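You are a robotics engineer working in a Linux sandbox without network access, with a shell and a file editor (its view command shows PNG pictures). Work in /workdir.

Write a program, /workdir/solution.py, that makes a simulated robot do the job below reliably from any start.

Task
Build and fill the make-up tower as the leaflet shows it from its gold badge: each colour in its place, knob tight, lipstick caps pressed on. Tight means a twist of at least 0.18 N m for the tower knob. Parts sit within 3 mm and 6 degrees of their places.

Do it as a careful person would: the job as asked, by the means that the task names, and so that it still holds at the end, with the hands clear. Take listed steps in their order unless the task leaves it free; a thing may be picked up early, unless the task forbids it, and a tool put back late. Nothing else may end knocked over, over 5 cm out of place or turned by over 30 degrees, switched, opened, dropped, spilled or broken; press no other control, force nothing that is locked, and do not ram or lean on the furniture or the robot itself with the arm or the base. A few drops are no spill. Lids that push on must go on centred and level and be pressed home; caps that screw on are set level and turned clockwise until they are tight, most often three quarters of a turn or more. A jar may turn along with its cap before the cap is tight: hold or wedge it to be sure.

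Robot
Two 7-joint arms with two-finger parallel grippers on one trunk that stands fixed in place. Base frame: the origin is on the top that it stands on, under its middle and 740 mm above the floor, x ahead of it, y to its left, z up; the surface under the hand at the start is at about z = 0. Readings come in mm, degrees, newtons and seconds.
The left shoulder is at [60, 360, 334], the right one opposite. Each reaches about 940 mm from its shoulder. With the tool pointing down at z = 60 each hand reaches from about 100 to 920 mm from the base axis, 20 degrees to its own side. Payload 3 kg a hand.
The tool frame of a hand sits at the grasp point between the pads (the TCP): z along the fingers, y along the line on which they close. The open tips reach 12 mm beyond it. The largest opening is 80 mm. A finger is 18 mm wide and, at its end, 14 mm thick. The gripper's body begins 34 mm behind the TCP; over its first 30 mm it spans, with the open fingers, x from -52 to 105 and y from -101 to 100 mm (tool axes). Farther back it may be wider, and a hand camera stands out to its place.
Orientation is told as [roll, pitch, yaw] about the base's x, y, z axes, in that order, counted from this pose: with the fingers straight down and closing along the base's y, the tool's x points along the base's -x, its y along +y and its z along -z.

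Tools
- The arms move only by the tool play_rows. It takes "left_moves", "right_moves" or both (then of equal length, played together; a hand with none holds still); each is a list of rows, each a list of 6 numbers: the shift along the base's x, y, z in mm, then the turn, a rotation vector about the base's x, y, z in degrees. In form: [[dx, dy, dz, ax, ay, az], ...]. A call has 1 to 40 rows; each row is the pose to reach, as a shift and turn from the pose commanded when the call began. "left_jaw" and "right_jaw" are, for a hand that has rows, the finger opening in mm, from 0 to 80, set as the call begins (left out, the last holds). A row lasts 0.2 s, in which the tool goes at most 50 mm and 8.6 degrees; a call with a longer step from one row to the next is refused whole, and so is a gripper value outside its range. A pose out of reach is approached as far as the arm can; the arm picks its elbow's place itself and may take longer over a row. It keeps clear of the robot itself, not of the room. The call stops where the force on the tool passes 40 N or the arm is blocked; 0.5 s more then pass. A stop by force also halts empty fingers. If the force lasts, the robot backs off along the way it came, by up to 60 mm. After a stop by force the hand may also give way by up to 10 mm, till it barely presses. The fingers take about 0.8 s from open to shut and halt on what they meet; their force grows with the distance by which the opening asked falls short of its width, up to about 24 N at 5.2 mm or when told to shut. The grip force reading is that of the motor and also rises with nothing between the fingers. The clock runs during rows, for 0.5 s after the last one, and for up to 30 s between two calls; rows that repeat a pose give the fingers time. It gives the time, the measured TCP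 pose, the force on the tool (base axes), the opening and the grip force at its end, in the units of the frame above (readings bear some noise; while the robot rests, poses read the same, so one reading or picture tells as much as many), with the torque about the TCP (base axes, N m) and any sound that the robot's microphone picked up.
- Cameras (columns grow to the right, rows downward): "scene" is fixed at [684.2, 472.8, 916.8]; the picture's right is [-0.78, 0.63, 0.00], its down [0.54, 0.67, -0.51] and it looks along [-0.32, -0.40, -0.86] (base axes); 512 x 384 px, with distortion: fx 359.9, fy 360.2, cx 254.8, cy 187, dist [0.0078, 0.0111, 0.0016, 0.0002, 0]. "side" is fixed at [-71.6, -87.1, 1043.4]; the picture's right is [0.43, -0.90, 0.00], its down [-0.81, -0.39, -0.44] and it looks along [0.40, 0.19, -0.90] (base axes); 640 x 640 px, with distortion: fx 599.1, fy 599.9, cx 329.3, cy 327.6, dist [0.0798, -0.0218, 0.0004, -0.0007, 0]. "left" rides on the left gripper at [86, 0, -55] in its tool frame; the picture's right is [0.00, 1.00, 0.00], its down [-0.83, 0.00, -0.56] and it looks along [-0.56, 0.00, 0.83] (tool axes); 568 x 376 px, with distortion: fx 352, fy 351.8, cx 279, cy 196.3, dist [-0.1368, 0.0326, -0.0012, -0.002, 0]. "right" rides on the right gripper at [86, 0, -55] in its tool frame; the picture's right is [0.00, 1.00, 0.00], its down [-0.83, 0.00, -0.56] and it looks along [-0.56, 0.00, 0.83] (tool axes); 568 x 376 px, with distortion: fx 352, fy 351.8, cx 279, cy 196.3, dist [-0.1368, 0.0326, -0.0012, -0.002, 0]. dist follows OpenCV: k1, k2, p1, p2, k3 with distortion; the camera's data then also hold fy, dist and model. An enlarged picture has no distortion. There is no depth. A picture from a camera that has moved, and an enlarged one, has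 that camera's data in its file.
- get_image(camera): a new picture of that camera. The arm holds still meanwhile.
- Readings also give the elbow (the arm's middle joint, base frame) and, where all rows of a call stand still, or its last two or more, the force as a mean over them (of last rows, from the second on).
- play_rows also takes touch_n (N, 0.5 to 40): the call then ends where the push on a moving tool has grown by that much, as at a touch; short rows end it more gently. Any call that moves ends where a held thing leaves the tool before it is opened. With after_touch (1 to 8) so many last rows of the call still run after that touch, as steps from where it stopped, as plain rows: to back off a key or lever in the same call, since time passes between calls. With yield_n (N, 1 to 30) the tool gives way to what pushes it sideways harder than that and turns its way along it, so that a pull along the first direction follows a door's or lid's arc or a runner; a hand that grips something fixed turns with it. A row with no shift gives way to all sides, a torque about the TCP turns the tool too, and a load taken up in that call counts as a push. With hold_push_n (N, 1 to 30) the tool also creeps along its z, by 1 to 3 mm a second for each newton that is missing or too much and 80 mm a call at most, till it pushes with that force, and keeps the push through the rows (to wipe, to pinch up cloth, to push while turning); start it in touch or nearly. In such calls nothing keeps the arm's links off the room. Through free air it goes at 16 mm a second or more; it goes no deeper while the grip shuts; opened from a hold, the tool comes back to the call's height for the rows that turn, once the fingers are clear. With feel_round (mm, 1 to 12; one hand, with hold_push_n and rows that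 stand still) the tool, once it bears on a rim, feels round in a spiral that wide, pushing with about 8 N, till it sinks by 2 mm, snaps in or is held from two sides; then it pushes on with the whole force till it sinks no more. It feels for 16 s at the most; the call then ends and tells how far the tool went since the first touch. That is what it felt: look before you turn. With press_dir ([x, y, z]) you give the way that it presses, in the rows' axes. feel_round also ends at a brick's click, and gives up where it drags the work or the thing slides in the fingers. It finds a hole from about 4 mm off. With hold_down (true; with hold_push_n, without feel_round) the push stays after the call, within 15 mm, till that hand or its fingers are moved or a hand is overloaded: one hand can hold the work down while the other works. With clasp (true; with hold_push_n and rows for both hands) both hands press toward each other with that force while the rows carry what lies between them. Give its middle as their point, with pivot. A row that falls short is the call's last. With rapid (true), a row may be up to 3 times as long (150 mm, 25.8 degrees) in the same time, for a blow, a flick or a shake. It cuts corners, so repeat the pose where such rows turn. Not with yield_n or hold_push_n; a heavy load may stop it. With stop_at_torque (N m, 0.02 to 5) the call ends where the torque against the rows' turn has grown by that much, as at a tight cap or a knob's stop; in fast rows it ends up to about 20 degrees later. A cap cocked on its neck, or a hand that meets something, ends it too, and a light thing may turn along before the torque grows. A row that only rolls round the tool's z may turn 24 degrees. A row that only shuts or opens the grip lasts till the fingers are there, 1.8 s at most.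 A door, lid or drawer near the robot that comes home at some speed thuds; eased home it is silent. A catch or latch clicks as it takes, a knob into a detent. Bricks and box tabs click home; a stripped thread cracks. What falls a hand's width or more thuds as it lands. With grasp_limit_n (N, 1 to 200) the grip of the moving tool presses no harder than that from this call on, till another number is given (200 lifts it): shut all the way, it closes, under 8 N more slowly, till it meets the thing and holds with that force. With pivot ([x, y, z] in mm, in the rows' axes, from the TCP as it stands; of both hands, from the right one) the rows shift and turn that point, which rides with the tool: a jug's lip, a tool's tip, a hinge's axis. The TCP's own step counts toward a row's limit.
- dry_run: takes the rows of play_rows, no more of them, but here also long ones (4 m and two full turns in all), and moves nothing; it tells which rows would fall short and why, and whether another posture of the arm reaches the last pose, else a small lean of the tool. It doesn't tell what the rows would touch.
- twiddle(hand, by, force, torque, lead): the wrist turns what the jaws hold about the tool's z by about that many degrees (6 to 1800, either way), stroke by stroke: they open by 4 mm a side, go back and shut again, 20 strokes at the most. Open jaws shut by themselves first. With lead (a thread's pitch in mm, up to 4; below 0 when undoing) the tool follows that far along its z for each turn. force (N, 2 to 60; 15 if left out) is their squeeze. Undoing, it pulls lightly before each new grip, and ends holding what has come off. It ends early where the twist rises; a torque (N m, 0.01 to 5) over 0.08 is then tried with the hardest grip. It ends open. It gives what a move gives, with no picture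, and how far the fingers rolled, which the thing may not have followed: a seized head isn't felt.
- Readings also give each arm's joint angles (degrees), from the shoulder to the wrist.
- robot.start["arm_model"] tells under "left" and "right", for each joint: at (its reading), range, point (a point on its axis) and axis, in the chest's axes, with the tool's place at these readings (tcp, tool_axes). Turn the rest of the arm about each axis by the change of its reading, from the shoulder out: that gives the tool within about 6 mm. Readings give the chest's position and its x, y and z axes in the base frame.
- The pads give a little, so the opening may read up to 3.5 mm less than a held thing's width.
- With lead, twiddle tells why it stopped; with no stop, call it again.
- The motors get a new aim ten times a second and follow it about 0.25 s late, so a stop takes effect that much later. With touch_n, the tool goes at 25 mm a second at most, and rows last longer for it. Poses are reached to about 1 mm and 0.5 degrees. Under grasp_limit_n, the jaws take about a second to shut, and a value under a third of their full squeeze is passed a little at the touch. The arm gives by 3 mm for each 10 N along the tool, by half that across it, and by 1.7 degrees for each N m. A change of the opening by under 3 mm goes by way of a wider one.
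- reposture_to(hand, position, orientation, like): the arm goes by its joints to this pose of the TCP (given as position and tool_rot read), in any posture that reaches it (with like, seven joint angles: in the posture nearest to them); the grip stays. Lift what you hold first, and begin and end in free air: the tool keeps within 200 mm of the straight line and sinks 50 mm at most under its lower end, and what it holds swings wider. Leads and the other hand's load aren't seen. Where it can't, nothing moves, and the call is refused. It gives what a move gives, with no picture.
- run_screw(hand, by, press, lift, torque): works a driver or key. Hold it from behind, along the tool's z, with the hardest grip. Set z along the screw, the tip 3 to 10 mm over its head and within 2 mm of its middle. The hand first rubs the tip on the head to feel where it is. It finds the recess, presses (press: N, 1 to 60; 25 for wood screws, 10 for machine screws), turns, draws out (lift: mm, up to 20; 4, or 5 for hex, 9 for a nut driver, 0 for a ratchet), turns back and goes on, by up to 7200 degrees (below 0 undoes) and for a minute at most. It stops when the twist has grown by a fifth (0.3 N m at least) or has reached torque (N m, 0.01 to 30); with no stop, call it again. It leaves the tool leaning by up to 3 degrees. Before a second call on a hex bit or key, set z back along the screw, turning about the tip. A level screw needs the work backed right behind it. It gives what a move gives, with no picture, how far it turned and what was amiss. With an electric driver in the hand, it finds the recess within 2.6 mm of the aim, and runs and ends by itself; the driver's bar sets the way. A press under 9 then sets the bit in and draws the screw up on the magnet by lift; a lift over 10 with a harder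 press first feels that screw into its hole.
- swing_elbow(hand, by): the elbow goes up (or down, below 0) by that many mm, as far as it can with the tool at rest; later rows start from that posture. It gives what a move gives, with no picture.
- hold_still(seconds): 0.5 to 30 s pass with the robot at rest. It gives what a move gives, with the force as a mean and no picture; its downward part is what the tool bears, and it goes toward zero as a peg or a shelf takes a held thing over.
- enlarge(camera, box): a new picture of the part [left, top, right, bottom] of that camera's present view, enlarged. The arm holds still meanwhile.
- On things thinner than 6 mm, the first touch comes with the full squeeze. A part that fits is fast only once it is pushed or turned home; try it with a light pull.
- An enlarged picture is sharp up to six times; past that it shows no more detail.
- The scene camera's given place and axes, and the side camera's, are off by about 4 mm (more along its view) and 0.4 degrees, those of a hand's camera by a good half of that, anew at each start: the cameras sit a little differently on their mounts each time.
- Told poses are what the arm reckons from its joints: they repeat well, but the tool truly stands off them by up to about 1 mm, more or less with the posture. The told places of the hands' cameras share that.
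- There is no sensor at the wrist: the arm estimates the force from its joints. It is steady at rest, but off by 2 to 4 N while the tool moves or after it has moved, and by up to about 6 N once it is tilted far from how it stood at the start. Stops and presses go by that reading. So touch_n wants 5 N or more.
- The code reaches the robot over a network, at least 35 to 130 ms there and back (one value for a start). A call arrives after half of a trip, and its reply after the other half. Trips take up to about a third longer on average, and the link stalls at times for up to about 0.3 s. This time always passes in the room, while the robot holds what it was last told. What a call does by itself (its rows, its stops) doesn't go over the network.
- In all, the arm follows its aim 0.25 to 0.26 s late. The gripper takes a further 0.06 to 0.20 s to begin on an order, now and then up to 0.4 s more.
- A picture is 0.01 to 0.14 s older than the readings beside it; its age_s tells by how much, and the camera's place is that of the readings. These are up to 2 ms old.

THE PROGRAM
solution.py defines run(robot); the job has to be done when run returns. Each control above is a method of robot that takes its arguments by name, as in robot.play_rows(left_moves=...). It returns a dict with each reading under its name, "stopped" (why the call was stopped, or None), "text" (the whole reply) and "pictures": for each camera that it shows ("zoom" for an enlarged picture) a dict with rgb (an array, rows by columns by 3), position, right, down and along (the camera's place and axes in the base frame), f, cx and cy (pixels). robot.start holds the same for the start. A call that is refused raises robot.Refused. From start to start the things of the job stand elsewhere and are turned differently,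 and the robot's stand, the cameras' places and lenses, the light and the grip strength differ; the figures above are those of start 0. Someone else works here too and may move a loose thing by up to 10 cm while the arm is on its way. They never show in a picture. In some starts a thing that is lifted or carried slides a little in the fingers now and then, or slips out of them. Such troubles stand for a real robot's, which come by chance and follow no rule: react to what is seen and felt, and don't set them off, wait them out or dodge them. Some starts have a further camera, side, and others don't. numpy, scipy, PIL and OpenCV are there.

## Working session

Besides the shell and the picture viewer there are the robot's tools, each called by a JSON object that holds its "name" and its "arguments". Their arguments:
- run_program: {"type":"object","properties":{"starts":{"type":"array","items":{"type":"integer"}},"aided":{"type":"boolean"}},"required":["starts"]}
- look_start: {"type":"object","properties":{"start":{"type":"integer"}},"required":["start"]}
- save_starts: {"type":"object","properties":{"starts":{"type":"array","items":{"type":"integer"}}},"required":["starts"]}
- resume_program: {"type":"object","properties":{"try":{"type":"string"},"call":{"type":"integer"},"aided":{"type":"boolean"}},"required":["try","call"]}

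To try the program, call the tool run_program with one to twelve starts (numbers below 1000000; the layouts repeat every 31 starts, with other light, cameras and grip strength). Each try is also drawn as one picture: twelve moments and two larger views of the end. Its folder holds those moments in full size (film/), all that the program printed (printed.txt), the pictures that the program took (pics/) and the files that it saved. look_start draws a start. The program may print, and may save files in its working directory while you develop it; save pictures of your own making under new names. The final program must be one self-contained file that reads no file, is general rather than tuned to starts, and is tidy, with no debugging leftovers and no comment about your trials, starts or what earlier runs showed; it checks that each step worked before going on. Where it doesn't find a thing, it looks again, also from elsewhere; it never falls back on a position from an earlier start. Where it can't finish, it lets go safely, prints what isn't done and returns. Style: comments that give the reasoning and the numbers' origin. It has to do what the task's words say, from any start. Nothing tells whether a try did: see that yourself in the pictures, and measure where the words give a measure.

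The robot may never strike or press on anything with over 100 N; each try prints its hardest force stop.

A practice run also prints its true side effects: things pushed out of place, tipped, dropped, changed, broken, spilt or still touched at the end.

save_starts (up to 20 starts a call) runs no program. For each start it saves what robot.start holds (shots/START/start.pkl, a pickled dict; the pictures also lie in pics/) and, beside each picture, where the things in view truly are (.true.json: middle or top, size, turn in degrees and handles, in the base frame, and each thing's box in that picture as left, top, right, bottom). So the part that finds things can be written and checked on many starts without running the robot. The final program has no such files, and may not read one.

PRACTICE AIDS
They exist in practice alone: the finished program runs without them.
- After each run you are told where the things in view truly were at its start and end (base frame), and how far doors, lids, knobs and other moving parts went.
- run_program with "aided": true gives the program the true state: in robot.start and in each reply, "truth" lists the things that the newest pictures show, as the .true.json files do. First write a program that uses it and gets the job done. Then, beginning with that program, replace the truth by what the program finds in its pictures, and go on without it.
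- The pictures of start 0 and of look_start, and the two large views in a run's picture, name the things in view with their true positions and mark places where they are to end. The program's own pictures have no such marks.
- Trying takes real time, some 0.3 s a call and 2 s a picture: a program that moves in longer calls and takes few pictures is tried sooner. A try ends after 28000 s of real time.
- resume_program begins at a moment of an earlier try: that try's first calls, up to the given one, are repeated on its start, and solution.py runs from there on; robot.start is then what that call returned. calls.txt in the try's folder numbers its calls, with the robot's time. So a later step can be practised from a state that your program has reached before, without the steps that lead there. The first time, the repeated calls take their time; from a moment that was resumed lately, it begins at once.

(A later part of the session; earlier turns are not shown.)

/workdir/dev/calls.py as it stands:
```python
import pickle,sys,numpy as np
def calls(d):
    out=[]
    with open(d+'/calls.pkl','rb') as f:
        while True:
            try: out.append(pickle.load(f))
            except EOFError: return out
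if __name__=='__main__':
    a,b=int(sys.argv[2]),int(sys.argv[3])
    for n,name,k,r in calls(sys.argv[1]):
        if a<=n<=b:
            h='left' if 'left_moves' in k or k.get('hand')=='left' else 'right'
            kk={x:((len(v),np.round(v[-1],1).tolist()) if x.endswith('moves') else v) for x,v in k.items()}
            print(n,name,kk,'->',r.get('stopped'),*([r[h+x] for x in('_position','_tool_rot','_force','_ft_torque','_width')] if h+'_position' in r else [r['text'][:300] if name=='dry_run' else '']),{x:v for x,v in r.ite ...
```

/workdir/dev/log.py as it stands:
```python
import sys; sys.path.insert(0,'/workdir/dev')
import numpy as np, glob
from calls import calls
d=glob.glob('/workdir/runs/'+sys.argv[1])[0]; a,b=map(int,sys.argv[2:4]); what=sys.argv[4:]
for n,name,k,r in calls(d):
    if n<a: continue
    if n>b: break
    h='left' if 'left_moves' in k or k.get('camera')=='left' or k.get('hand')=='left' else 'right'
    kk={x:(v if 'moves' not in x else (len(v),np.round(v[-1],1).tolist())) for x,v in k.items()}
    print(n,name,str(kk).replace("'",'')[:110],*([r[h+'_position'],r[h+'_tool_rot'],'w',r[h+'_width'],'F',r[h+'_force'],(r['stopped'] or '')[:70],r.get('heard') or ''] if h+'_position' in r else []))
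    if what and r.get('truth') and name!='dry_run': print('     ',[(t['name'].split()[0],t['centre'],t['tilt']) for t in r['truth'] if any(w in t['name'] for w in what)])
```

```bash
cd /workdir; cat > dev/ev.sh <<'E'
# dev/ev.sh run [from-line-regex]: the eventful notes
grep -v " locate \| tower \| turned \| torques \| UNTWIST\| released 0.00\| PHOTO\| grasp None\| width " runs/$1/notes.txt | awk -v a=${2:-0} -v b=${3:-99999} '$1+0>=a && $1+0<=b' | sed -E 's/ \[[-0-9. ]*\] None$//; s/stopped in row.*//; s/ \[0.00 0.00 1.00\]$//' | cut -c1-${W:-170}
E
bash dev/ev.sh 032_start43 27
```

```text
27 base <596.0 -316.0 0.0|2.0> [[0.66 <321.2 -222.8 0.0|4.7>] [0.06 <554.0 29.5 0.0|0.0>] [0.01 <61.7 -595.3 0.0|-0.0>]]
27 tray [[0.58 <521.8 37.1 0.0|58.2>] [0.21 <701.0 -152.7 0.0|53.7>] [0.04 <230.5 -102.4 0.0|16.2>]]
27 fin rack [[0.68 <310.2 -51.1 0.0|54.2>] [0.01 <183.2 471.8 0.0|105.2>] [0.01 <-78.3 -34.2 0.0|90.6>]]
27 wooden rack [[0.94 <259.7 -439.7 0.0|90.1>] [0.47 <495.7 470.8 0.0|0.1>] [0.28 <166.2 470.6 0.0|0.1>]]
27 yellow [[0.95 <298.4 189.4 0.0|-0.1>] [0.15 <191.2 -207.8 0.0|0.1>] [0.10 <354.6 -648.4 0.0|0.0>]]
27 green [[0.80 <436.4 172.0 0.0|0.2>]]
27 blue [[0.95 <176.0 -38.9 0.0|0.6>]]
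27 red [[0.61 <337.0 -360.0 0.0|0.6>] [0.61 <337.1 -359.8 0.0|0.4>] [0.18 <320.7 -456.0 0.0|0.4>]]
27 orange [[0.58 <441.0 -368.7 0.0|0.2>] [0.10 <562.0 457.9 0.0|-0.0>] [0.02 <-161.2 429.3 0.0|-0.0>]]
27 pink [[0.59 <320.5 -455.8 0.0|0.3>] [0.58 <320.4 -455.9 0.0|0.3>] [0.02 <114.0 -508.0 0.0|0.1>]]
27 purple [[0.46 <113.9 -507.9 0.0|0.2>] [0.45 <113.9 -508.0 0.0|0.2>]]
27 knob [[0.86 <188.7 -199.2 0.0|1.0>] [0.31 <367.8 -646.7 0.0|0.1>] [0.30 <486.9 -406.2 0.0|0.2>]]
27 cap [[0.86 <365.5 -643.7 0.0|0.4>] [0.86 <450.3 -580.4 0.0|0.3>] [0.84 <484.8 -401.2 0.0|0.7>] [0.84 <443.2 -207.1 0.0|0.9>] [0.07 <574.3 457.9 0.0|-0.0>] [0.05 <-77.9
27 black [[0.77 <105.6 -41.2 0.0|1.8>] [0.59 <-44.1 -693.6 0.0|0.0>] [0.16 <701.6 -106.8 0.0|-0.0>]]
27 fin []
27 base []
34 badge <320.4 -222.6 0.0|5.4> [0.93 0.00 0.30 0.30] 0.66
34 CAP FAILED Trouble('no carry')
34 plan directly fin left <351.6 -80.9 4.0|54.2> 0.00 3.6 0.93 11
49 down True [-0.48 0.13 0.27 -0.02 -0.13 0.23]
53 sits fin [-0.10 0.00 0.58 0.00 0.00 0.05] 0.59
53 DONE 1
53 plan directly fin left <324.0 -61.0 4.0|54.2> 0.00 3.6 1.25 11
64 FORCED fin None
66 DROPPED fin <460.3 -100.0 74.0|-84.6 s0.4> None None
66 TROUBLE Lost("the fin isn't where it was")
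76 fin [[0.97 <516.1 -94.0 1.5|-80.9 s90.0>] [0.16 <492.9 -97.5 0.0|99.1>] [0 <622.5 -210.7 0.0|72.0>]]
82 examine fin <516.1 -94.0 1.5|-80.9 s90.0> 2 [<464.5 -103.0 0.0|99.0> <516.2 -94.2 1.5|-80.9 s90.0>] [0.11 0.98]
82 plan directly fin left <296.4 -41.1 4.0|54.2> 0.00 3.6 1.25 11
97 down True [0.53 -0.74 -0.28 0.03 0.12 -0.25]
101 sits fin [0.05 -0.69 0.60 0.00 0.00 -0.16] 0.50
101 DONE 2
101 plan directly fin left <268.9 -21.3 4.0|54.2> 0.00 1.08 2.05 17
112 FORCED fin None
114 DROPPED fin <359.9 79.5 73.9|5.5 s0.1> None None
114 TROUBLE Lost("the fin isn't where it was")
126 fin [[0.85 <365.3 25.1 1.5|-174.3 s90.0>] [0.09 <545.4 452.0 0.0|-0.6>] [0.08 <-75.2 69.0 0.0|88.6>] [0.07 <-109.1 79.0 1.5|166.0 s90.0>]]
132 examine fin <365.3 25.1 1.5|-174.3 s90.0> 2 [<370.6 61.7 0.0|151.9> <364.9 25.3 1.5|-174.4 s90.0>] [0.05 0.76]
132 plan by_a_spot fin left <364.9 25.3 1.5|-174.4 s90.0> 45.0 7.5 1.14 80 [0.07 -0.70 0.71]
141 ASIDE
147 down True [0.49 0.22 0.08 0.17 0.09 -0.07]
150 plan directly fin left <348.6 -77.9 4.0|54.6> 0.00 1.08 2.05 17
165 down False [0.92 -0.05 -0.38 0.05 -0.03 0.06]
169 sits fin [-11.5 -1.05 2.16 0.00 0.00 0.43] 0.41
171 pressed fin 0.20 None
172 DONE 3
172 plan by_a_spot fin left <516.2 -94.2 1.5|-80.9 s90.0> 60.0 10.3 1.29 80
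180 ASIDE
186 down True [0.56 -0.19 1.07 0.05 -0.16 0.09]
189 plan directly fin left <347.3 -77.3 4.0|54.5> 15.0 1.39 2.14 17
204 down True [0.20 -0.44 -0.04 0.03 0.16 0.12]
208 sits fin [-0.58 3.6 2.69 0.00 0.00 0.18] 0.75
210 pressed fin 0.19 None
211 DONE 4
211 plan directly black right <105.6 -41.2 0.0|1.8> 30.0 1.46 2.79 53.2
223 FORCED black [23 27 50]
225 DROPPED black <377.7 -154.9 68.9|50.2 s0.2> None None
225 TROUBLE Lost("the black pot isn't where it was")
237 black [[0.68 <398.9 -132.8 19.2|134.4 s90.0>] [0.49 <106.5 -276.4 0.0|-0.0>] [0.44 <412.4 -118.5 0.0|0.2>] [0.35 <321.1 165.8 0.0|0.0>]]
244 examine black <398.9 -132.8 19.2|134.4 s90.0> 2 [<413.3 -117.1 0.0|-0.0> <398.7 -132.2 19.2|133.4 s90.0> <407.9 -123.2 33.0|0.2 s180.0>] [0.38 0.52 0.36]
244 plan directly black right <398.7 -132.2 19.2|133.4 s90.0> 35.0 1.50 2.04 53.2 [0.60 0.56 0.57]
262 down True [-0.13 -0.04 -0.68 -0.16 0.01 -0.07]
266 sits black [1.81 0.87 2.26 0.00 0.00 0.01] 0.45
266 DONE 5
266 TOWER left 9.0 8.0 <320.6 -223.6 0.0|5.3> <320.6 -223.6 0.0|95.3> 0.00
281 moved None <320.7 -223.7 0.1|95.2 s0.1>
282 plan directly yellow right <298.4 189.4 0.0|-0.1> 30.0 0.97 3.2 53.2
299 down True [0.78 -0.18 5.6 0.01 0.36 -0.16]
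303 sits yellow [0.27 -0.44 -0.34 0.00 0.00 -0.02] 0.53
305 pressed yellow -0.35 None
306 DONE 6
306 TOWER left 8.8 8.0 <320.5 -224.4 0.1|95.7 s0.1> <320.5 -214.4 0.1|-174.3 s0.1> 0.00
320 moved None <320.5 -214.3 0.0|-174.4 s0.1>
321 plan directly green right <436.4 172.0 0.0|0.2> 30.0 0.95 3.1 53.2
334 FORCED green [-5 4 50]
336 DROPPED green <357.3 -243.0 69.3|-38.7 s0.2> None None
336 TROUBLE Lost("the green pot isn't where it was")
348 green [[0.00 <-30.1 -243.7 19.2|-158.8 s90.0>] [0 <9.9 -69.0 33.0|-0.0 s180.0>]]
359 plan directly green right <362.8 -245.5 13.6|-39.0 s4.3> 30.0 7.4 3.1 47.2 [0.34 -0.35 0.87]
375 down True [0.46 0.04 0.12 -0.27 0.00 0.05]
379 sits green [0.17 -0.36 1.36 -0.00 -0.00 -0.03] 0.64
379 DONE 7
379 plan directly blue left <176.0 -38.9 0.0|0.6> 22.0 1.04 4.1 53.2
393 FORCED blue [-35 4 50]
395 DROPPED blue <245.1 -175.9 69.2|-38.8 s0.3> None None
395 TROUBLE Lost("the blue pot isn't where it was")
404 blue [[0.74 <218.3 -162.5 19.2|-119.2 s90.0>] [0.29 <202.5 -151.2 0.0|-0.4>] [0.28 <205.1 -155.3 33.0|0.3 s180.0>] [0 <-16.1 -85.1 19.2|154.0 s90.0>]]
410 examine blue <218.3 -162.5 19.2|-119.2 s90.0> 2 [<201.4 -152.3 0.0|0.1> <219.9 -162.4 19.2|-117.8 s90.0> <207.5 -156.1 33.0|0.4 s180.0>] [0.19 0.47 0.04]
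410 plan by_a_spot blue left <219.9 -162.4 19.2|-117.8 s90.0> 90.0 4.1 1.03 41
418 ASIDE
422 aside [0.23 0.30 -0.68 -0.03 0.03 0.02]
426 plan directly blue left <340.0 156.5 19.2|-0.0 s90.0> 62.0 3.8 2.34 53.2 [0.00 -0.47 0.88]
442 down True [1.02 -0.36 -0.36 -0.08 -0.13 -0.21]
446 sits blue [0.00 0.00 0.00 0.00 0.00 -0.00] 0
448 pressed blue -0.09 None
449 DONE 8
449 plan directly tray left <521.8 37.1 0.0|58.2> 0.00 1.39 3.6 41.8
461 FORCED tray [0 0 22]
463 DROPPED tray <321.3 -213.1 112.3|96.4 s0.2> None None
463 TROUBLE Lost("the tray isn't where it was")
473 tray [[0.08 <238.5 -278.7 0.0|33.6>] [0.01 <-51.0 -220.6 0.0|40.8>]]
484 plan directly tray right <320.9 -213.6 70.4|-173.8> 30.0 4.9 2.34 35.8 [-0.00 -0.00 1.00]
500 down True [0.27 0.14 -0.06 0.04 -0.05 -0.07]
504 sits tray [-0.21 0.01 -0.29 -0.00 0.00 -0.26] 0.50
504 DONE 9
504 plan directly knob left <188.7 -199.2 0.0|1.0> 0.00 2.48 1.07 40
516 FORCED knob [14 -6 22]
518 DROPPED knob <335.9 -219.7 113.0|-39.1 s0.3> None None
518 TROUBLE Lost("the knob isn't where it was")
529 knob [[0.14 <-75.4 -221.9 12.8|-1.3 s90.0>] [0.10 <-81.8 -220.6 0.0|-0.0>] [0.06 <-81.4 -222.5 36.0|-0.0 s180.0>] [0.00 <398.2 -248.6 36.0|0.0 s180.0>]]
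540 plan directly knob left <335.3 -218.9 75.8|-173.5 s0.9> 0.00 2.53 1.07 40 [-0.02 0.00 1.00]
555 down True [0.27 -0.12 1.12 0.05 -0.31 0.06]
559 sits knob [0.67 -0.27 0.06 -0.00 0.00 0.02] 0.70
559 DONE 10
559 plan by_a_spot purple right <113.9 -507.9 0.0|0.2> 45.0 2.71 0.96 34 [0.36 -0.61 0.71]
569 ASIDE
574 aside [0.60 0.10 0.06 -0.11 -0.01 -0.15]
578 plan directly purple left <460.0 60.0 0.0|45.0> 0.00 0.83 5.8 34
590 FORCED purple [0 0 50]
592 DROPPED purple <324.3 -253.0 141.8|-39.0 s0.1> None None
592 TROUBLE Lost("the purple lipstick isn't where it was")
602 purple [[0.09 <265.0 -292.0 0.0|-0.0>] [0.02 <357.8 -303.1 0.0|-0.0>] [0.00 <335.8 -354.5 10.0|46.2 s90.0>]]
609 examine purple <265.0 -292.0 0.0|-0.0> 2 [<271.2 -300.9 0.0|-0.0> <255.6 -254.2 10.0|32.0 s90.0>] [0 0]
618 plan directly purple left <325.1 -253.6 76.3|-173.8 s0.8> 0.00 3.7 5.8 34 [0.01 0.01 1.00]
633 down False [-0.17 -0.54 -0.63 0.19 -0.18 -0.21]
637 sits purple [0.55 -0.24 -1.58 0.00 0.00 -0.01] 0.35
637 DONE 11
637 plan directly pink right <320.5 -455.8 0.0|0.3> 0.00 7.0 5.7 34
655 down True [0.10 0.37 -0.80 0.05 -0.07 0.22]
659 sits pink [-0.08 0.21 -0.21 -0.00 -0.00 0.01] 0.53
659 DONE 12
659 plan directly orange right <441.0 -368.7 0.0|0.2> 0.00 1.54 6.2 34
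670 DROPPED orange <394.3 -259.3 181.3|-19.1 s0.4> 
670 TROUBLE Lost("the orange lipstick isn't where it was")
682 orange [[0.65 <436.7 -358.7 0.0|0.5>] [0.43 <438.0 -350.4 10.0|-10.1 s90.0>] [0.00 <-20.0 -220.7 0.0|-0.0>] [0 <628.0 -208.0 0.0|0.0>]]
688 examine orange <436.7 -358.7 0.0|0.5> 2 [<437.3 -358.9 0.0|0.5> <440.3 -382.4 10.0|-173.4 s90.0>] [0.61 0.09]
688 plan directly orange right <437.3 -358.9 0.0|0.5> 0.00 1.66 6.2 34
703 down True [0.76 0.30 -0.26 -0.10 -0.06 -0.13]
707 sits orange [0.84 -0.78 -1.16 -0.00 -0.00 0.01] 0.49
707 DONE 13
707 plan directly red right <337.0 -360.0 0.0|0.6> 15.0 2.84 11.5 34
722 down True [0.19 0.33 0.56 -0.14 -0.06 -0.04]
726 sits red [0.42 0.29 -0.75 -0.00 -0.00 -0.01] 0.61
726 DONE 14
726 plan directly cap left <443.2 -207.1 0.0|0.9> 15.0 1.20 2.19 34.6
739 FORCED cap [0 0 50]
741 DROPPED cap <325.2 -253.3 189.8|-68.8 s0.3> None None
741 TROUBLE Lost("the cap isn't where it was")
752 cap [[0.33 <225.6 -306.0 0.0|-0.0>] [0.29 <185.6 -314.6 10.3|27.8 s90.0>] [0.28 <382.2 -361.5 0.0|-0.0>] [0.28 <417.4 -372.7 10.3|-57.3 s90.0>]]
760 examine cap <225.6 -306.0 0.0|-0.0> 2 [<238.6 -302.0 0.0|-0.0> <237.5 -295.1 10.3|-16.6 s90.0>] [0 0]
768 examine cap <185.6 -314.6 10.3|27.8 s90.0> 2 [<186.4 -327.1 0.0|0.0> <196.5 -352.4 10.3|-139.0 s90.0>] [0 0]
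777 examine cap <382.2 -361.5 0.0|-0.0> 2 [<373.4 -371.5 0.0|-0.0> <366.6 -366.4 10.3|142.7 s90.0>] [0 0]
784 examine cap <417.4 -372.7 10.3|-57.3 s90.0> 2 [<411.8 -373.9 0.0|0.0> <382.9 -392.0 10.3|113.6 s90.0>] [0 0]
799 mouth <324.8 -252.8 148.6|-83.6 s179.5> False 0.12
799 plan directly cap left <325.1 -252.8 111.6|-83.6 s0.5> 15.0 1.18 2.19 34.6 [-0.01 -0.00 1.00]
814 down False [0.41 -0.59 -0.42 -0.02 0.07 0.09] [-0.90 1.50 4.6] snap
818 sits cap [0.37 -1.66 -1.79 0.00 -0.00 0.00] 0.90
820 pressed cap -0.61 None
821 DONE 15
821 plan directly cap right <484.8 -401.2 0.0|0.7> 15.0 0.88 2.52 34.6
838 down True [0.76 -0.17 0.27 0.02 0.02 0.18] [-0.90 1.70 3.9] snap
842 sits cap [1.09 0.43 -1.44 -0.00 0.00 -0.05] 0.61
844 pressed cap -0.48 None
845 DONE 16
845 plan directly cap right <450.3 -580.4 0.0|0.3> 15.0 0.90 2.95 34.6
856 FORCED cap [0 0 80]
858 DROPPED cap <317.4 -173.6 220.2|35.6 s0.2> None None
858 TROUBLE Lost("the cap isn't where it was")
869 cap [[0.32 <160.3 -156.5 10.3|3.5 s90.0>] [0.32 <194.8 -180.9 0.0|-0.0>] [0.27 <-72.6 -76.6 10.3|-179.0 s90.0>] [0.20 <-79.4 -80.7 0.0|-0.0>]]
875 examine cap <160.3 -156.5 10.3|3.5 s90.0> 2 [<153.3 -165.0 0.0|-0.0> <145.1 -187.8 10.3|94.1 s90.0>] [0 0]
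881 examine cap <194.8 -180.9 0.0|-0.0> 2 [<209.2 -182.5 0.0|0.0> <198.3 -190.1 10.3|-144.3 s90.0>] [0.26 0.21]
892 examine cap <-72.6 -76.6 10.3|-179.0 s90.0> 2 [<-74.0 -62.9 0.0|0.0> <-47.7 -56.3 10.3|-83.9 s90.0>] [0.04 0]
907 mouth <315.5 -173.5 148.3|96.2 s178.9> False 0.15
907 plan by_a_spot cap left <315.5 -173.5 148.3|96.2 s178.9> 122.0 1.70 5.0 34.6 [0.52 0.66 0.54]
916 ASIDE
920 aside [0.30 0.18 4.3 0.09 0.18 -0.01]
924 plan directly cap right <365.5 -643.7 0.0|0.4> 15.0 0.93 2.95 34.6
940 down False [-0.37 -0.52 -2.32 0.18 -0.18 -0.05]
944 sits cap [5.2 0.85 -1.11 0.00 0.00 0.01] 0.03
946 pressed cap -5.9 None
947 TROUBLE Lost("the cap isn't where it was")
958 again base [-1.20 0.45 0.00 -0.00 0.00 0.73] 0.44
958 still there cap 0.03
969 cap [[0.43 <336.9 -346.9 0.0|-0.0>] [0.41 <199.1 -302.1 0.0|-0.0>] [0.39 <365.1 -100.3 10.3|-50.5 s90.0>] [0.22 <306.1 -360.9 10.3|66.6 s90.0>]]
980 examine cap <336.9 -346.9 0.0|-0.0> 2 [<324.2 -346.5 0.0|-0.0> <321.2 -330.6 10.3|7.1 s90.0>] [-0.00 0]
987 examine cap <199.1 -302.1 0.0|-0.0> 2 [<196.0 -304.1 0.0|0.0> <199.1 -276.0 10.3|1.0 s90.0>] [0 0]
996 examine cap <365.1 -100.3 10.3|-50.5 s90.0> 2 [<343.1 -115.5 0.0|0.2> <335.7 -124.8 10.3|128.6 s90.0>] [0.05 0.15]
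1030 plan directly cap left <460.0 78.5 10.3|-135.0 s90.0> 45.0 5.0 2.29 34.6 [0.00 -0.71 0.71]
1046 down True [-0.43 0.02 2.18 0.04 -0.16 0.31]
1050 sits cap [-1.82 0.58 -1.68 -0.00 0.00 0.01] 0.58
1052 pressed cap 2.33 None
1053 DONE 17
1053 plan by_a_spot cap left <338.9 -171.7 125.2|101.1 s151.6> 122.0 8.6 5.0 28.6 [0.48 -0.00 0.88]
1061 ASIDE
1065 aside [-0.20 0.00 -1.80 -0.19 0.03 -0.20]
1069 plan directly cap left <460.0 78.5 10.3|-135.0 s90.0> 45.0 5.0 2.36 34.6 [0.00 -0.71 0.71]
1073 TROUBLE Lost("the cap isn't where it was")
1084 cap [[0.86 <464.7 111.3 10.3|-7.1 s90.0>] [0.35 <461.5 85.5 0.0|-0.0>] [0.24 <336.0 -124.2 10.3|129.6 s90.0>] [0.13 <226.2 460.3 0.0|0.0>]]
1091 examine cap <464.7 111.3 10.3|-7.1 s90.0> 2 [<468.5 99.9 0.0|-0.0> <460.0 74.6 10.3|172.7 s90.0>] [0.16 0.75]
1094 mouth <459.0 75.9 10.3|173.1 s90.0> False 0.06
1094 plan directly cap left <463.5 112.6 10.3|173.1 s90.0> 45.0 5.1 2.36 34.6 [-0.08 -0.70 0.71]
1111 down False [0.60 0.24 -0.86 -0.03 0.01 -0.10] [-1.50 -0.50 4.9] snap
1115 sits cap [-0.50 -0.31 -0.49 0.00 -0.00 -0.04] 0.87
1117 pressed cap -0.40 None
1118 DONE 18
1120 END real 2824 in calls 2363 sim 2094.3 cpu 361
```

```bash
cd /workdir; sed -i 's/ locate \\| tower \\| turned/ locate \\|[0-9] tower \\| turned/' dev/ev.sh; W=190 bash dev/ev.sh 032_start55 28 | awk 'NR<=95'
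```

```text
32 badge <293.3 96.5 0.0|-34.0> [0.00 0.69 0.30 0.00] 0.58
32 CAP FAILED Trouble('no carry')
32 plan directly fin right <269.1 273.3 4.0|71.4> 0.00 5.0 0.94 11
47 down True [-0.01 0.11 -0.15 -0.17 -0.13 -0.12]
51 sits fin [0.74 0.89 0.72 0.00 0.00 0.29] 0.85
51 DONE 1
51 TOWER right 20.3 8.0 <292.9 96.3 0.0|55.7> <352.9 46.3 0.0|100.7> 0.00
63 moved None <352.9 46.3 -0.0|100.7>
64 plan directly fin left <236.9 284.2 4.0|71.4> 60.0 12.8 1.57 11 [-0.28 -0.82 0.50]
76 TROUBLE OutOfReach('the left hand has no way there')
83 down True [0.29 0.18 16.4 -0.20 0.04 -0.08]
87 sits fin [0.03 1.21 2.00 0.00 -0.00 -2.27] 0.61
89 pressed fin 0.32 None
90 DONE 2
90 plan directly fin left <204.6 295.0 4.0|71.4> 45.0 17.4 2.07 11 [-0.23 -0.67 0.71]
95 TROUBLE OutOfReach('the left hand has no way there')
95 plan directly fin left <204.6 295.0 4.0|71.4> 45.0 17.5 8.3 11 [-0.23 -0.67 0.71]
97 TROUBLE OutOfReach('the left hand has no way there')
97 TOWER right 21.5 8.0 <357.3 46.4 -0.0|101.2> <357.3 46.4 -0.0|11.2> 0.00
109 moved None <357.2 46.4 -0.1|11.2 s0.1>
110 plan directly fin left <204.6 295.0 4.0|71.4> 60.0 13.3 1.54 11 [-0.28 -0.82 0.50]
114 TROUBLE OutOfReach('the left hand has no way there')
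114 plan by_a_spot fin right <204.6 295.0 4.0|71.4> 30.0 1.57 1.32 80
123 ASIDE
129 down True [0.25 0.76 -0.04 0.01 0.05 -0.19]
132 plan directly fin right <266.8 273.4 4.0|70.9> 0.00 2.43 1.11 17
143 DROPPED fin <360.2 220.7 73.5|11.0 s0.2> 
143 TROUBLE Lost("the fin isn't where it was")
152 fin [[0.81 <440.5 208.9 1.5|-174.4 s90.0>] [0.21 <440.3 210.4 0.0|5.2>] [0.06 <-67.2 252.3 0.0|90.4>] [0.02 <341.2 745.3 0.0|-1.9>]]
158 examine fin <440.5 208.9 1.5|-174.4 s90.0> 2 [<431.4 244.8 0.0|41.8> <431.9 263.0 1.5|4.1 s90.0>] [0.06 0.50]
158 plan by_a_spot fin right <170.4 306.8 4.0|70.9> 30.0 2.90 1.33 80
163 TROUBLE OutOfReach('the right hand has no way there')
163 plan by_a_spot fin left <170.4 306.8 4.0|70.9> 60.0 2.58 0.96 80 [0.82 -0.28 0.50]
171 ASIDE
177 down True [-0.34 -0.46 3.9 0.04 -0.16 -0.10]
180 plan directly fin left <254.3 278.5 4.0|71.0> 45.0 3.3 1.65 17 [-0.23 -0.67 0.71]
195 down True [0.20 0.19 0.29 -0.08 -0.11 0.03]
199 sits fin [-0.16 0.30 3.2 -0.00 0.00 -0.50] 0.78
199 DONE 3
199 plan by_a_spot fin left <431.9 263.0 1.5|4.1 s90.0> 45.0 7.6 1.53 80 [0.05 -0.71 0.71]
207 ASIDE
213 down True [0.29 -0.17 12.9 -0.05 0.18 0.09]
220 down True [-0.33 0.55 12.7 -0.15 -0.10 0.07]
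227 down True [0.36 -0.06 12.9 0.25 -0.03 -0.11]
232 aside [0.30 -0.37 1.97 0.04 -0.10 0.06]
236 plan directly fin right <440.0 -380.0 0.0|0.0> 0.00 1.57 1.28 17
252 down True [-0.10 0.27 0.05 -0.10 0.10 -0.16]
256 sits fin [-0.13 1.12 0.40 -0.00 0.00 -0.19] 0.59
256 DONE 4
256 plan directly black left <513.4 401.0 0.0|0.4> 22.0 1.15 3.4 53.2
268 FORCED black [1 15 22]
270 DROPPED black <388.4 105.2 40.6|55.8 s0.3> None None
270 TROUBLE Lost("the black pot isn't where it was")
281 black [[0.61 <636.2 40.6 19.2|-6.5 s90.0>] [0.48 <109.7 272.0 0.0|-0.0>] [0.38 <404.5 388.1 0.0|0.0>] [0.30 <275.2 310.0 19.2|-2.9 s90.0>]]
289 examine black <636.2 40.6 19.2|-6.5 s90.0> 2 [<639.7 17.7 0.0|-0.0> <634.8 21.8 19.2|-168.0 s90.0> <620.6 18.7 33.0|-0.0 s180.0>] [0.24 0 0.12]
296 examine black <109.7 272.0 0.0|-0.0> 2 [<95.4 278.0 0.0|-0.0> <99.5 291.9 19.2|2.3 s90.0> <121.8 264.4 33.0|0.0 s180.0>] [0.22 0.10 0.01]
305 examine black <404.5 388.1 0.0|0.0> 2 [<416.5 387.9 0.0|-0.0> <405.5 375.0 19.2|163.6 s90.0> <404.8 389.7 33.0|0.0 s180.0>] [0.20 0.08 0.03]
316 in tower black [<37.6 37.6 30.5|45.0> <60.0 16.0 32.0|0.0 s0.1>] 0.83 [<398.2 94.9 12.1|47.6 s41.4> <399.0 58.3 12.5|2.5 s33.1>] [0.55 0.63]
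316 TOWER right 8.5 72.0 <358.1 46.4 -0.1|10.9 s0.1> <278.1 66.4 -0.1|-34.1 s0.1> 0.00
329 moved None <278.1 66.4 -0.1|-34.0 s0.1>
330 plan directly black left <399.0 58.3 12.5|2.5 s33.1> 30.0 1.72 2.81 53.2
336 TROUBLE Lost("the black pot isn't where it was")
347 black [[0.37 <101.1 259.8 0.0|0.0>] [0.32 <282.9 310.5 19.2|-18.5 s90.0>] [0.25 <276.6 245.0 0.0|0.2>] [0.21 <365.2 -22.9 19.2|-162.2 s90.0>]]
353 examine black <101.1 259.8 0.0|0.0> 2 [<87.3 266.9 0.0|0.1> <76.3 264.9 19.2|97.8 s90.0> <88.0 266.4 33.0|-0.0 s180.0>] [0.24 0.08 0.01]
363 in tower black [<37.6 37.6 30.5|45.0> <48.0 24.0 48.0|-0.0 s0.1>] 1.26 [<310.9 63.8 21.0|-0.3 s33.3> <309.3 50.5 25.7|-32.8 s47.4>] [0.51 0.48]
363 TOWER right 7.6 8.0 <277.4 66.9 -0.1|-34.0 s0.1> <307.4 -3.1 -0.1|11.0 s0.1> 0.00
376 moved None <307.5 -3.1 -0.1|11.0>
377 plan directly black right <310.9 63.8 21.0|-0.3 s33.3> 22.0 0.97 3.3 53.2
384 TROUBLE Lost("the black pot isn't where it was")
394 black [[0.61 <515.6 235.6 19.2|-97.2 s90.0>] [0.53 <93.5 -242.3 0.0|0.0>] [0.30 <452.7 229.3 0.0|0.0>] [0.28 <273.5 378.5 19.2|-90.0 s90.0>]]
400 examine black <515.6 235.6 19.2|-97.2 s90.0> 2 [<501.9 245.3 0.0|-0.0> <518.4 253.4 19.2|-54.8 s90.0> <502.9 250.3 33.0|0.1 s180.0>] [0.25 0.30 0.16]
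407 examine black <93.5 -242.3 0.0|0.0> 2 [<84.4 -253.0 0.0|-0.0> <72.9 -253.5 19.2|90.2 s90.0> <99.4 -230.7 33.0|-0.0 s180.0>] [0.10 0.13 0.03]
418 in tower black [<37.6 37.6 30.5|45.0> <28.0 20.0 56.0|0.0>] 1.17 [<345.9 12.9 22.5|40.4 s47.3> <338.2 2.8 35.0|14.0 s48.6>] [0.52 0.21]
418 TOWER right 7.9 72.0 <307.5 -3.7 -0.1|10.8> <367.5 156.3 -0.1|10.8> 0.00
430 moved None <367.5 156.3 -0.2|10.8>
431 plan directly black left <345.9 12.9 22.5|40.4 s47.3> 56.0 1.07 1.88 53.2
437 TROUBLE Lost("the black pot isn't where it was")
448 black [[0.43 <269.7 395.2 19.2|-79.6 s90.0>] [0.32 <60.1 -24.7 0.0|-0.0>] [0.25 <294.9 -262.0 0.0|-0.0>] [0.23 <164.5 -350.8 0.0|-0.0>]]
458 examine black <269.7 395.2 19.2|-79.6 s90.0> 2 [<263.8 383.2 0.0|-0.0> <229.3 407.8 19.2|34.8 s90.0> <252.9 397.1 33.0|0.0 s180.0>] [0.26 0.14 0.03]
468 in tower black [<37.6 37.6 30.5|45.0> <48.0 24.0 44.0|0.0>] 0.93 [<397.3 185.5 18.5|63.3 s40.8> <406.5 207.3 16.1|11.2 s36.8>] [0.57 0.41]
468 TOWER right 6.8 8.0 <368.3 156.3 -0.2|10.8> <378.3 56.3 -0.2|10.8> 0.00
480 moved None <378.3 56.2 -0.1|10.8 s0.1>
481 plan directly black right <397.3 185.5 18.5|63.3 s40.8> 22.0 0.93 3.3 53.2
485 TROUBLE Lost("the black pot isn't where it was")
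495 black [[0.37 <244.9 363.9 0.0|0.3>] [0.31 <288.4 12.6 19.2|152.9 s90.0>] [0.28 <419.3 -94.2 19.2|-152.7 s90.0>] [0.26 <798.4 -46.4 0.0|-0.0>]]
502 examine black <244.9 363.9 0.0|0.3> 2 [<245.8 358.1 0.0|0.3> <220.6 366.5 19.2|111.1 s90.0> <255.5 364.1 33.0|0.0 s180.0>] [0.41 0.26 -0.03]
502 plan directly black right <245.8 358.1 0.0|0.3> 30.0 2.38 2.77 53.2
507 TROUBLE Lost("the black pot isn't where it was")
520 black [[0.51 <738.4 733.0 0.0|-0.0>] [0.44 <468.7 716.0 0.0|0.1>] [0.44 <499.1 711.1 0.0|0.1>] [0.35 <781.7 717.2 0.0|0.1>]]
527 examine black <738.4 733.0 0.0|-0.0> 2 [<751.0 728.6 0.0|0.1> <733.2 714.7 19.2|-179.5 s90.0> <734.8 742.5 33.0|0.0 s180.0>] [0.14 0.04 0.01]
533 examine black <468.7 716.0 0.0|0.1> 2 [<465.9 727.6 0.0|-0.1> <481.5 717.0 19.2|-88.7 s90.0> <472.8 714.1 33.0|-0.0 s180.0>] [0.13 0.07 0.03]
539 examine black <499.1 711.1 0.0|0.1> 2 [<498.7 712.3 0.0|-0.0> <490.5 713.7 19.2|100.3 s90.0> <502.5 713.5 33.0|-0.0 s180.0>] [0.13 0.07 0.03]
545 examine black <781.7 717.2 0.0|0.1> 2 [<782.7 727.7 0.0|-0.0> <783.6 700.2 19.2|134.2 s90.0> <778.2 705.9 33.0|-0.0 s180.0>] [0.18 0.10 0.01]
556 in tower black [<37.6 37.6 30.5|45.0> <60.0 16.0 32.0|0.0 s0.1>] 0.87 [<419.1 103.9 11.3|47.7 s40.6> <418.3 68.2 12.7|3.5 s35.4>] [0.57 0.56]
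562 examine black <419.1 103.9 11.3|47.7 s40.6> 2 [<413.1 81.5 0.0|-0.1> <412.5 74.5 19.2|-179.4 s90.0> <418.8 103.6 33.0|0.0 s180.0>] [0.43 0.39 0.11]
```

```bash
cd /workdir; export OMP_NUM_THREADS=1; W=175 bash dev/ev.sh 032_start39 28 | grep -v " sits \| moved \| DONE\|examine\|isn't where\|^[0-9]* [a-z]* \[\[" | awk 'NR<=110'; python3 dev/log.py 032_start55 204 213 fin | cut -c1-220 | sed -E 's/\(.divider., //g' | tail -16
```

```text
32 badge <377.0 14.7 0.0|8.0> [0.30 0.95 0.00 0.00] 0.45
32 CAP FAILED Trouble('no carry')
32 plan directly fin right <255.1 169.8 4.0|106.9> 0.00 3.5 1.02 11
47 down True [0.26 -0.31 0.15 -0.04 -0.02 -0.16]
51 plan directly fin right <287.6 179.8 4.0|106.9> 0.00 3.5 1.10 11
61 TROUBLE OutOfReach('the right hand has no way there')
67 down True [0.71 -0.14 -0.04 -0.17 -0.08 -0.12]
71 plan directly fin right <320.2 189.7 4.0|106.9> 0.00 3.5 1.27 11
82 FORCED fin None
84 DROPPED fin <260.2 299.8 74.3|97.8 s0.2> None None
105 plan directly fin right <352.7 199.6 4.0|106.9> 0.00 1.04 1.27 17
122 down True [-0.43 0.59 0.36 0.13 -0.14 -0.02]
126 plan by_a_spot fin left <317.3 308.8 1.5|-82.0 s90.0> 60.0 8.9 1.35 80 [0.50 0.07 0.87]
136 ASIDE
143 down True [0.12 -0.31 0.81 0.31 0.00 -0.15]
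146 plan directly fin right <355.3 199.9 4.0|107.3> 0.00 1.04 0.85 17
163 down True [0.37 -0.02 -0.11 -0.05 0.00 -0.18]
167 plan directly black right <211.1 408.1 0.0|0.8> 30.0 2.34 3.1 53.2
179 FORCED black [8 12 50]
181 DROPPED black <340.9 59.9 69.2|143.2 s0.1> None None
201 in tower black [<37.6 37.6 30.5|45.0> <44.0 24.0 36.0|0.0>] 1.08 [<346.0 34.3 20.5|148.1 s36.2> <361.1 69.5 10.8|101.7 s34.0>] [0.50 0.43]
201 TOWER right 9.1 8.0 <375.6 15.7 0.0|97.8> <375.6 15.7 0.0|142.8> 0.00
214 plan directly black left <346.0 34.3 20.5|148.1 s36.2> 30.0 1.71 3.3 53.2
242 in tower black [<37.6 37.6 30.5|45.0> <36.0 40.0 44.0|0.0 s0.1>] 1.23 [<316.8 24.2 18.4|-171.6 s2.2> <318.4 22.8 18.3|143.5 s4.4>] [0.75 0.73]
242 plan directly black left <316.8 24.2 18.4|-171.6 s2.2> 22.0 3.6 3.8 47.2 [-0.03 -0.02 1.00]
260 down True [0.33 -0.22 0.01 0.08 -0.09 -0.10]
264 plan directly yellow right <95.6 154.3 0.0|-0.1> 30.0 1.80 2.75 53.2 [0.48 -0.13 0.87]
281 down True [0.09 0.65 -0.16 -0.24 0.01 0.06]
285 plan directly green left <158.4 77.6 0.0|1.2> 30.0 1.10 2.84 53.2
297 FORCED green [6 -2 50]
299 DROPPED green <386.9 -38.6 68.7|-82.2> None None
320 in tower green [<-37.6 37.6 30.5|135.0> <-44.0 40.0 48.0|0.0 s0.1>] 2.07 [<383.9 -23.1 18.0|-83.1 s29.0> <385.9 -24.3 18.0|145.0 s27.3>] [0.54 0.51]
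320 plan directly green left <383.9 -23.1 18.0|-83.1 s29.0> 30.0 7.3 2.84 47.2 [0.05 -0.85 0.52]
338 down True [-0.11 0.06 3.3 -0.07 -0.06 -0.15]
344 pressed green 3.6 None
345 plan directly green left <381.5 -37.0 17.6|-82.1 s0.1> 30.0 5.4 2.84 47.2 [0.00 -0.00 1.00]
360 down True [-0.47 0.18 3.8 -0.19 0.18 0.12]
366 pressed green 3.4 None
367 plan directly green left <381.3 -37.1 17.4|-82.1 s0.1> 30.0 5.4 2.84 47.2 [0.00 -0.00 1.00]
382 down True [-0.34 -0.45 3.0 -0.10 -0.01 -0.10]
388 pressed green 3.1 None
389 plan directly green left <381.6 -36.9 17.1|-82.1 s0.1> 30.0 5.4 2.84 47.2 [0.00 -0.00 1.00]
404 down True [-0.45 -0.33 3.0 -0.19 -0.08 0.02]
410 pressed green 3.1 None
411 plan directly green left <381.4 -36.8 17.1|-82.1 s0.1> 30.0 5.4 2.84 47.2 [0.00 -0.00 1.00]
426 down True [0.12 0.37 2.83 -0.03 -0.06 0.11]
432 pressed green 2.92 None
433 plan directly green left <381.5 -37.0 16.9|-82.1 s0.1> 30.0 5.4 2.84 47.2 [0.00 -0.00 1.00]
448 down True [0.39 0.28 3.3 -0.07 0.02 0.36]
454 pressed green 2.82 None
455 plan directly green left <381.6 -37.1 16.8|-82.1 s0.1> 30.0 5.4 2.84 47.2 [0.00 -0.00 1.00]
470 down True [-0.14 0.39 2.91 0.13 -0.10 -0.10]
476 pressed green 2.92 None
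477 plan directly green left <381.5 -37.0 16.9|-82.1 s0.1> 30.0 5.4 2.84 47.2 [0.00 -0.00 1.00]
492 down True [0.30 -0.14 2.74 -0.15 -0.12 0.09]
498 pressed green 2.82 None
499 plan directly green left <381.4 -37.1 16.8|-82.1 s0.1> 30.0 5.4 2.84 47.2 [0.00 -0.00 1.00]
514 down True [0.25 0.72 2.91 0.13 0.06 -0.13]
520 pressed green 2.71 None
521 plan directly green left <381.5 -37.1 16.7|-82.1 s0.1> 30.0 5.4 2.84 47.2 [0.00 -0.00 1.00]
536 down True [-0.14 0.08 3.4 0.03 -0.11 -0.07]
542 pressed green 3.0 None
543 plan directly green left <381.3 -36.9 17.0|-82.2 s0.1> 30.0 5.4 2.84 47.2 [0.00 -0.00 1.00]
558 down True [0.05 0.29 2.71 0.05 0.04 0.00]
564 pressed green 2.92 None
566 plan directly blue right <263.1 479.1 0.0|1.4> 45.0 1.81 3.0 53.2 [0.37 -0.60 0.71]
577 FORCED blue [-14 6 50]
579 DROPPED blue <352.8 74.7 69.4|97.6 s0.1> None None
599 in tower blue [<37.6 -37.6 30.5|-45.0> <24.0 -40.0 56.0|0.0 s0.1>] 1.11 [<370.6 72.4 28.1|73.7 s60.5> <360.2 70.5 32.1|144.9 s71.3>] [0.51 0.35]
599 TOWER left 10.0 72.0 <374.2 15.6 0.0|142.8 s0.1> <434.2 -144.4 0.0|142.8 s0.1> 0.00
614 plan directly blue left <370.6 72.4 28.1|73.7 s60.5> 35.0 0.94 4.5 53.2
639 in tower blue [<37.6 -37.6 30.5|-45.0> <24.0 -40.0 56.0|0.0 s0.1>] 1.34 [<430.7 -89.4 26.1|76.1 s57.8> <421.9 -90.3 31.0|122.5 s62.1>] [0.45 0.17]
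639 TOWER left 10.5 8.0 <434.2 -144.4 -0.1|142.5 s0.1> <374.2 -114.4 -0.1|7.5 s0.1> 0.00
653 plan directly blue left <430.7 -89.4 26.1|76.1 s57.8> 35.0 1.64 2.01 53.2
681 in tower blue [<37.6 -37.6 30.5|-45.0> <20.0 -32.0 56.0|0.0 s0.1>] 1.40 [<409.5 -150.0 51.5|115.8 s155.5> <413.7 -141.3 27.4|6.9 s56.4>] [0.32 0.34]
681 TOWER right 8.0 72.0 <373.8 -113.6 -0.1|7.4 s0.1> <293.8 46.4 -0.1|7.4 s0.1> 0.00
696 plan directly blue left <413.7 -141.3 27.4|6.9 s56.4> 35.0 1.44 1.92 53.2
724 in tower blue [<37.6 -37.6 30.5|-45.0> <20.0 -36.0 56.0|0.0>] 1.59 [<339.9 20.8 29.0|-59.7 s69.9> <341.2 19.9 29.7|7.5 s70.3>] [0.43 0.39]
724 TOWER right 8.3 72.0 <295.1 47.4 -0.1|7.3> <435.1 -152.6 -0.1|7.3> 0.00
738 plan directly blue right <339.9 20.8 29.0|-59.7 s69.9> 35.0 1.75 2.01 53.2
763 in tower blue [<37.6 -37.6 30.5|-45.0> <24.0 -36.0 56.0|0.0>] 1.56 [<485.8 -180.8 30.7|-66.9 s76.2> <484.5 -183.2 31.0|7.9 s71.4>] [0.60 0.41]
763 TOWER left 10.5 8.0 <435.4 -152.7 -0.2|7.3> <425.4 -52.7 -0.2|-37.7> 0.00
778 plan directly blue left <485.8 -180.8 30.7|-66.9 s76.2> 56.0 1.29 1.84 53.2
803 in tower blue [<37.6 -37.6 30.5|-45.0> <20.0 -36.0 56.0|0.0>] 1.48 [<434.0 -105.0 26.2|-102.4 s61.5> <436.6 -107.5 31.3|-37.9 s63.9>] [0.52 0.38]
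803 TOWER right 9.6 72.0 <425.3 -53.0 -0.2|-37.7> <285.3 47.0 -0.2|-37.7> 0.00
816 plan directly blue right <434.0 -105.0 26.2|-102.4 s61.5> 35.0 1.40 2.90 53.2
841 in tower blue [<37.6 -37.6 30.5|-45.0> <20.0 -36.0 56.0|-0.0 s0.1>] 1.70 [<296.4 -6.6 28.8|-110.6 s70.8> <296.2 -5.8 28.1|-39.5 s68.0>] [0.65 0.59]
841 TOWER right 7.9 72.0 <286.2 47.4 -0.2|-37.6 s0.1> <446.2 -152.6 -0.2|-37.6 s0.1> 0.00
854 plan directly blue right <296.4 -6.6 28.8|-110.6 s70.8> 35.0 1.28 2.11 53.2
878 in tower blue [<37.6 -37.6 30.5|-45.0> <20.0 -36.0 56.0|-0.0 s0.1>] 1.54 [<457.0 -206.8 28.9|-111.0 s71.0> <455.9 -209.2 31.0|-39.9 s67.3>] [0.47 0.23]
878 TOWER right 9.3 8.0 <446.9 -152.9 -0.1|-38.1 s0.1> <426.9 -42.9 -0.1|-38.1 s0.1> 0.00
891 plan directly blue right <457.0 -206.8 28.9|-111.0 s71.0> 35.0 1.82 2.18 53.2
915 in tower blue [<37.6 -37.6 30.5|-45.0> <20.0 -36.0 56.0|0.0 s0.1>] 1.72 [<434.5 -99.1 30.0|-102.1 s61.3> <435.8 -98.8 30.5|-38.1 s62.6>] [0.38 0.39]
921 TROUBLE Lost("the blue pot can't be gripped")
941 in tower blue [<37.6 -37.6 30.5|-45.0> <20.0 -36.0 56.0|0.0 s0.1>] 1.72 [<434.3 -98.8 30.1|-102.3 s61.1> <435.6 -98.5 30.5|-38.0 s62.5>] [0.37 0.40]
947 TROUBLE Lost("the blue pot can't be gripped")
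967 in tower blue [<37.6 -37.6 30.5|-45.0> <20.0 -36.0 56.0|0.0 s0.1>] 1.72 [<434.7 -94.7 26.0|-102.9 s60.3> <435.5 -98.6 30.1|-37.9 s62.3>] [0.49 0.39]
973 TROUBLE Lost("the blue pot can't be gripped")
973 GAVE UP blue the blue pot can't be gripped
974 plan directly tray right <482.9 221.0 0.0|28.1> 0.00 1.39 3.7 41.8
985 FORCED tray [0 0 22]
987 DROPPED tray <427.1 -43.0 112.0|-127.9 s0.3> None None
1007 in tower tray [<0.0 0.0 81.0|-0.0> <8.0 32.0 64.0|0.0 s0.1>] 2.10 [<427.5 -40.2 69.4|-37.5 s0.4> <453.4 -20.1 76.1|-35.4 s140.1>] [0.71 0.19]
1007 plan directly tray right <427.5 -40.2 69.4|-37.5 s0.4> 30.0 3.5 2.37 35.8 [-0.00 -0.01 1.00]
1022 down True [-0.09 0.08 -0.65 -0.04 0.11 0.16]
1026 plan directly knob left <200.4 -30.5 0.0|0.0> 0.00 1.12 1.00 40
1038 FORCED knob [5 3 22]
1040 DROPPED knob <431.7 -39.2 112.7|6.9 s0.2> None None
1065 plan directly knob left <288.9 -164.7 0.0|0.1> 0.00 2.76 1.00 40
1101 plan directly knob left <289.7 -165.6 0.0|0.1> 0.00 2.86 1.00 40
      [[311.0, 37.0, 42.0], 0), [437.0, 236.0, 6.0], 86), [349.0, 92.0, 42.0], 0), [407.0, 55.0, 42.0], 0)]
206 play_rows {left_moves: (1, [0.0, 0.0, 0.0, 0.0, 0.0, 0.0]), grasp_limit_n: 200, left_jaw: 0.0} [441.2, 215.5, 15.9] [-0.1, 44.9, -84.2] w 66.7 F [-0.3, 1.7, 0.9]  
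      [[311.0, 37.0, 42.0], 0), [438.0, 236.0, 6.0], 87), [349.0, 92.0, 42.0], 0), [407.0, 55.0, 42.0], 0)]
207 play_rows {left_moves: (5, [4.1, -56.4, 56.6, 0.0, 0.0, 0.0])} [444.8, 159.1, 73.0] [-0.1, 44.8, -84.1] w 66.7 F [0.8, 1.6, -0.1]  
      [[311.0, 37.0, 42.0], 0), [442.0, 180.0, 63.0], 87), [349.0, 92.0, 42.0], 0), [407.0, 55.0, 42.0], 0)]
208 dry_run {left_moves: (10, [-177.4, 114.7, -20.2, -64.4, 81.0, -87.3])}
209 play_rows {left_moves: (28, [-177.4, 114.7, 41.8, -64.4, 81.0, -87.3])} [267.6, 273.4, 114.1] [-0.3, -44.8, 161.3] w 67.0 F [0.7, -0.1, -0.9]  
      [[311.0, 37.0, 42.0], 0), [258.0, 277.0, 93.0], 179), [349.0, 92.0, 42.0], 0), [407.0, 55.0, 42.0], 0)]
210 get_image {camera: left}
      [[311.0, 37.0, 42.0], 0), [258.0, 277.0, 93.0], 179), [349.0, 92.0, 42.0], 0), [407.0, 55.0, 42.0], 0)]
211 play_rows {left_moves: (1, [-1.8, 0.8, -28.0, -0.0, 0.1, -0.4])} [265.5, 274.8, 85.8] [0.2, -45.3, 160.4] w 67.0 F [3.6, -0.3, -0.3]  
      [[311.0, 37.0, 42.0], 0), [255.0, 278.0, 64.0], 180), [349.0, 92.0, 42.0], 0), [407.0, 55.0, 42.0], 0)]
212 get_image {camera: left}
      [[311.0, 37.0, 42.0], 0), [255.0, 278.0, 64.0], 180), [349.0, 92.0, 42.0], 0), [407.0, 55.0, 42.0], 0)]
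213 play_rows {left_moves: (13, [-0.6, 0.2, -36.4, 0.0, -0.0, -0.0]), touch_n: 7.0} [265.5, 274.7, 65.0] [0.2, -45.2, 160.5] w 67.0 F [2.6, 0.6, 1.2] stopped in row 10 (left hand): the force on the tool changed by as muc
      [[311.0, 37.0, 42.0], 0), [255.0, 278.0, 43.0], 180), [349.0, 92.0, 42.0], 0), [407.0, 55.0, 42.0], 0)]
```

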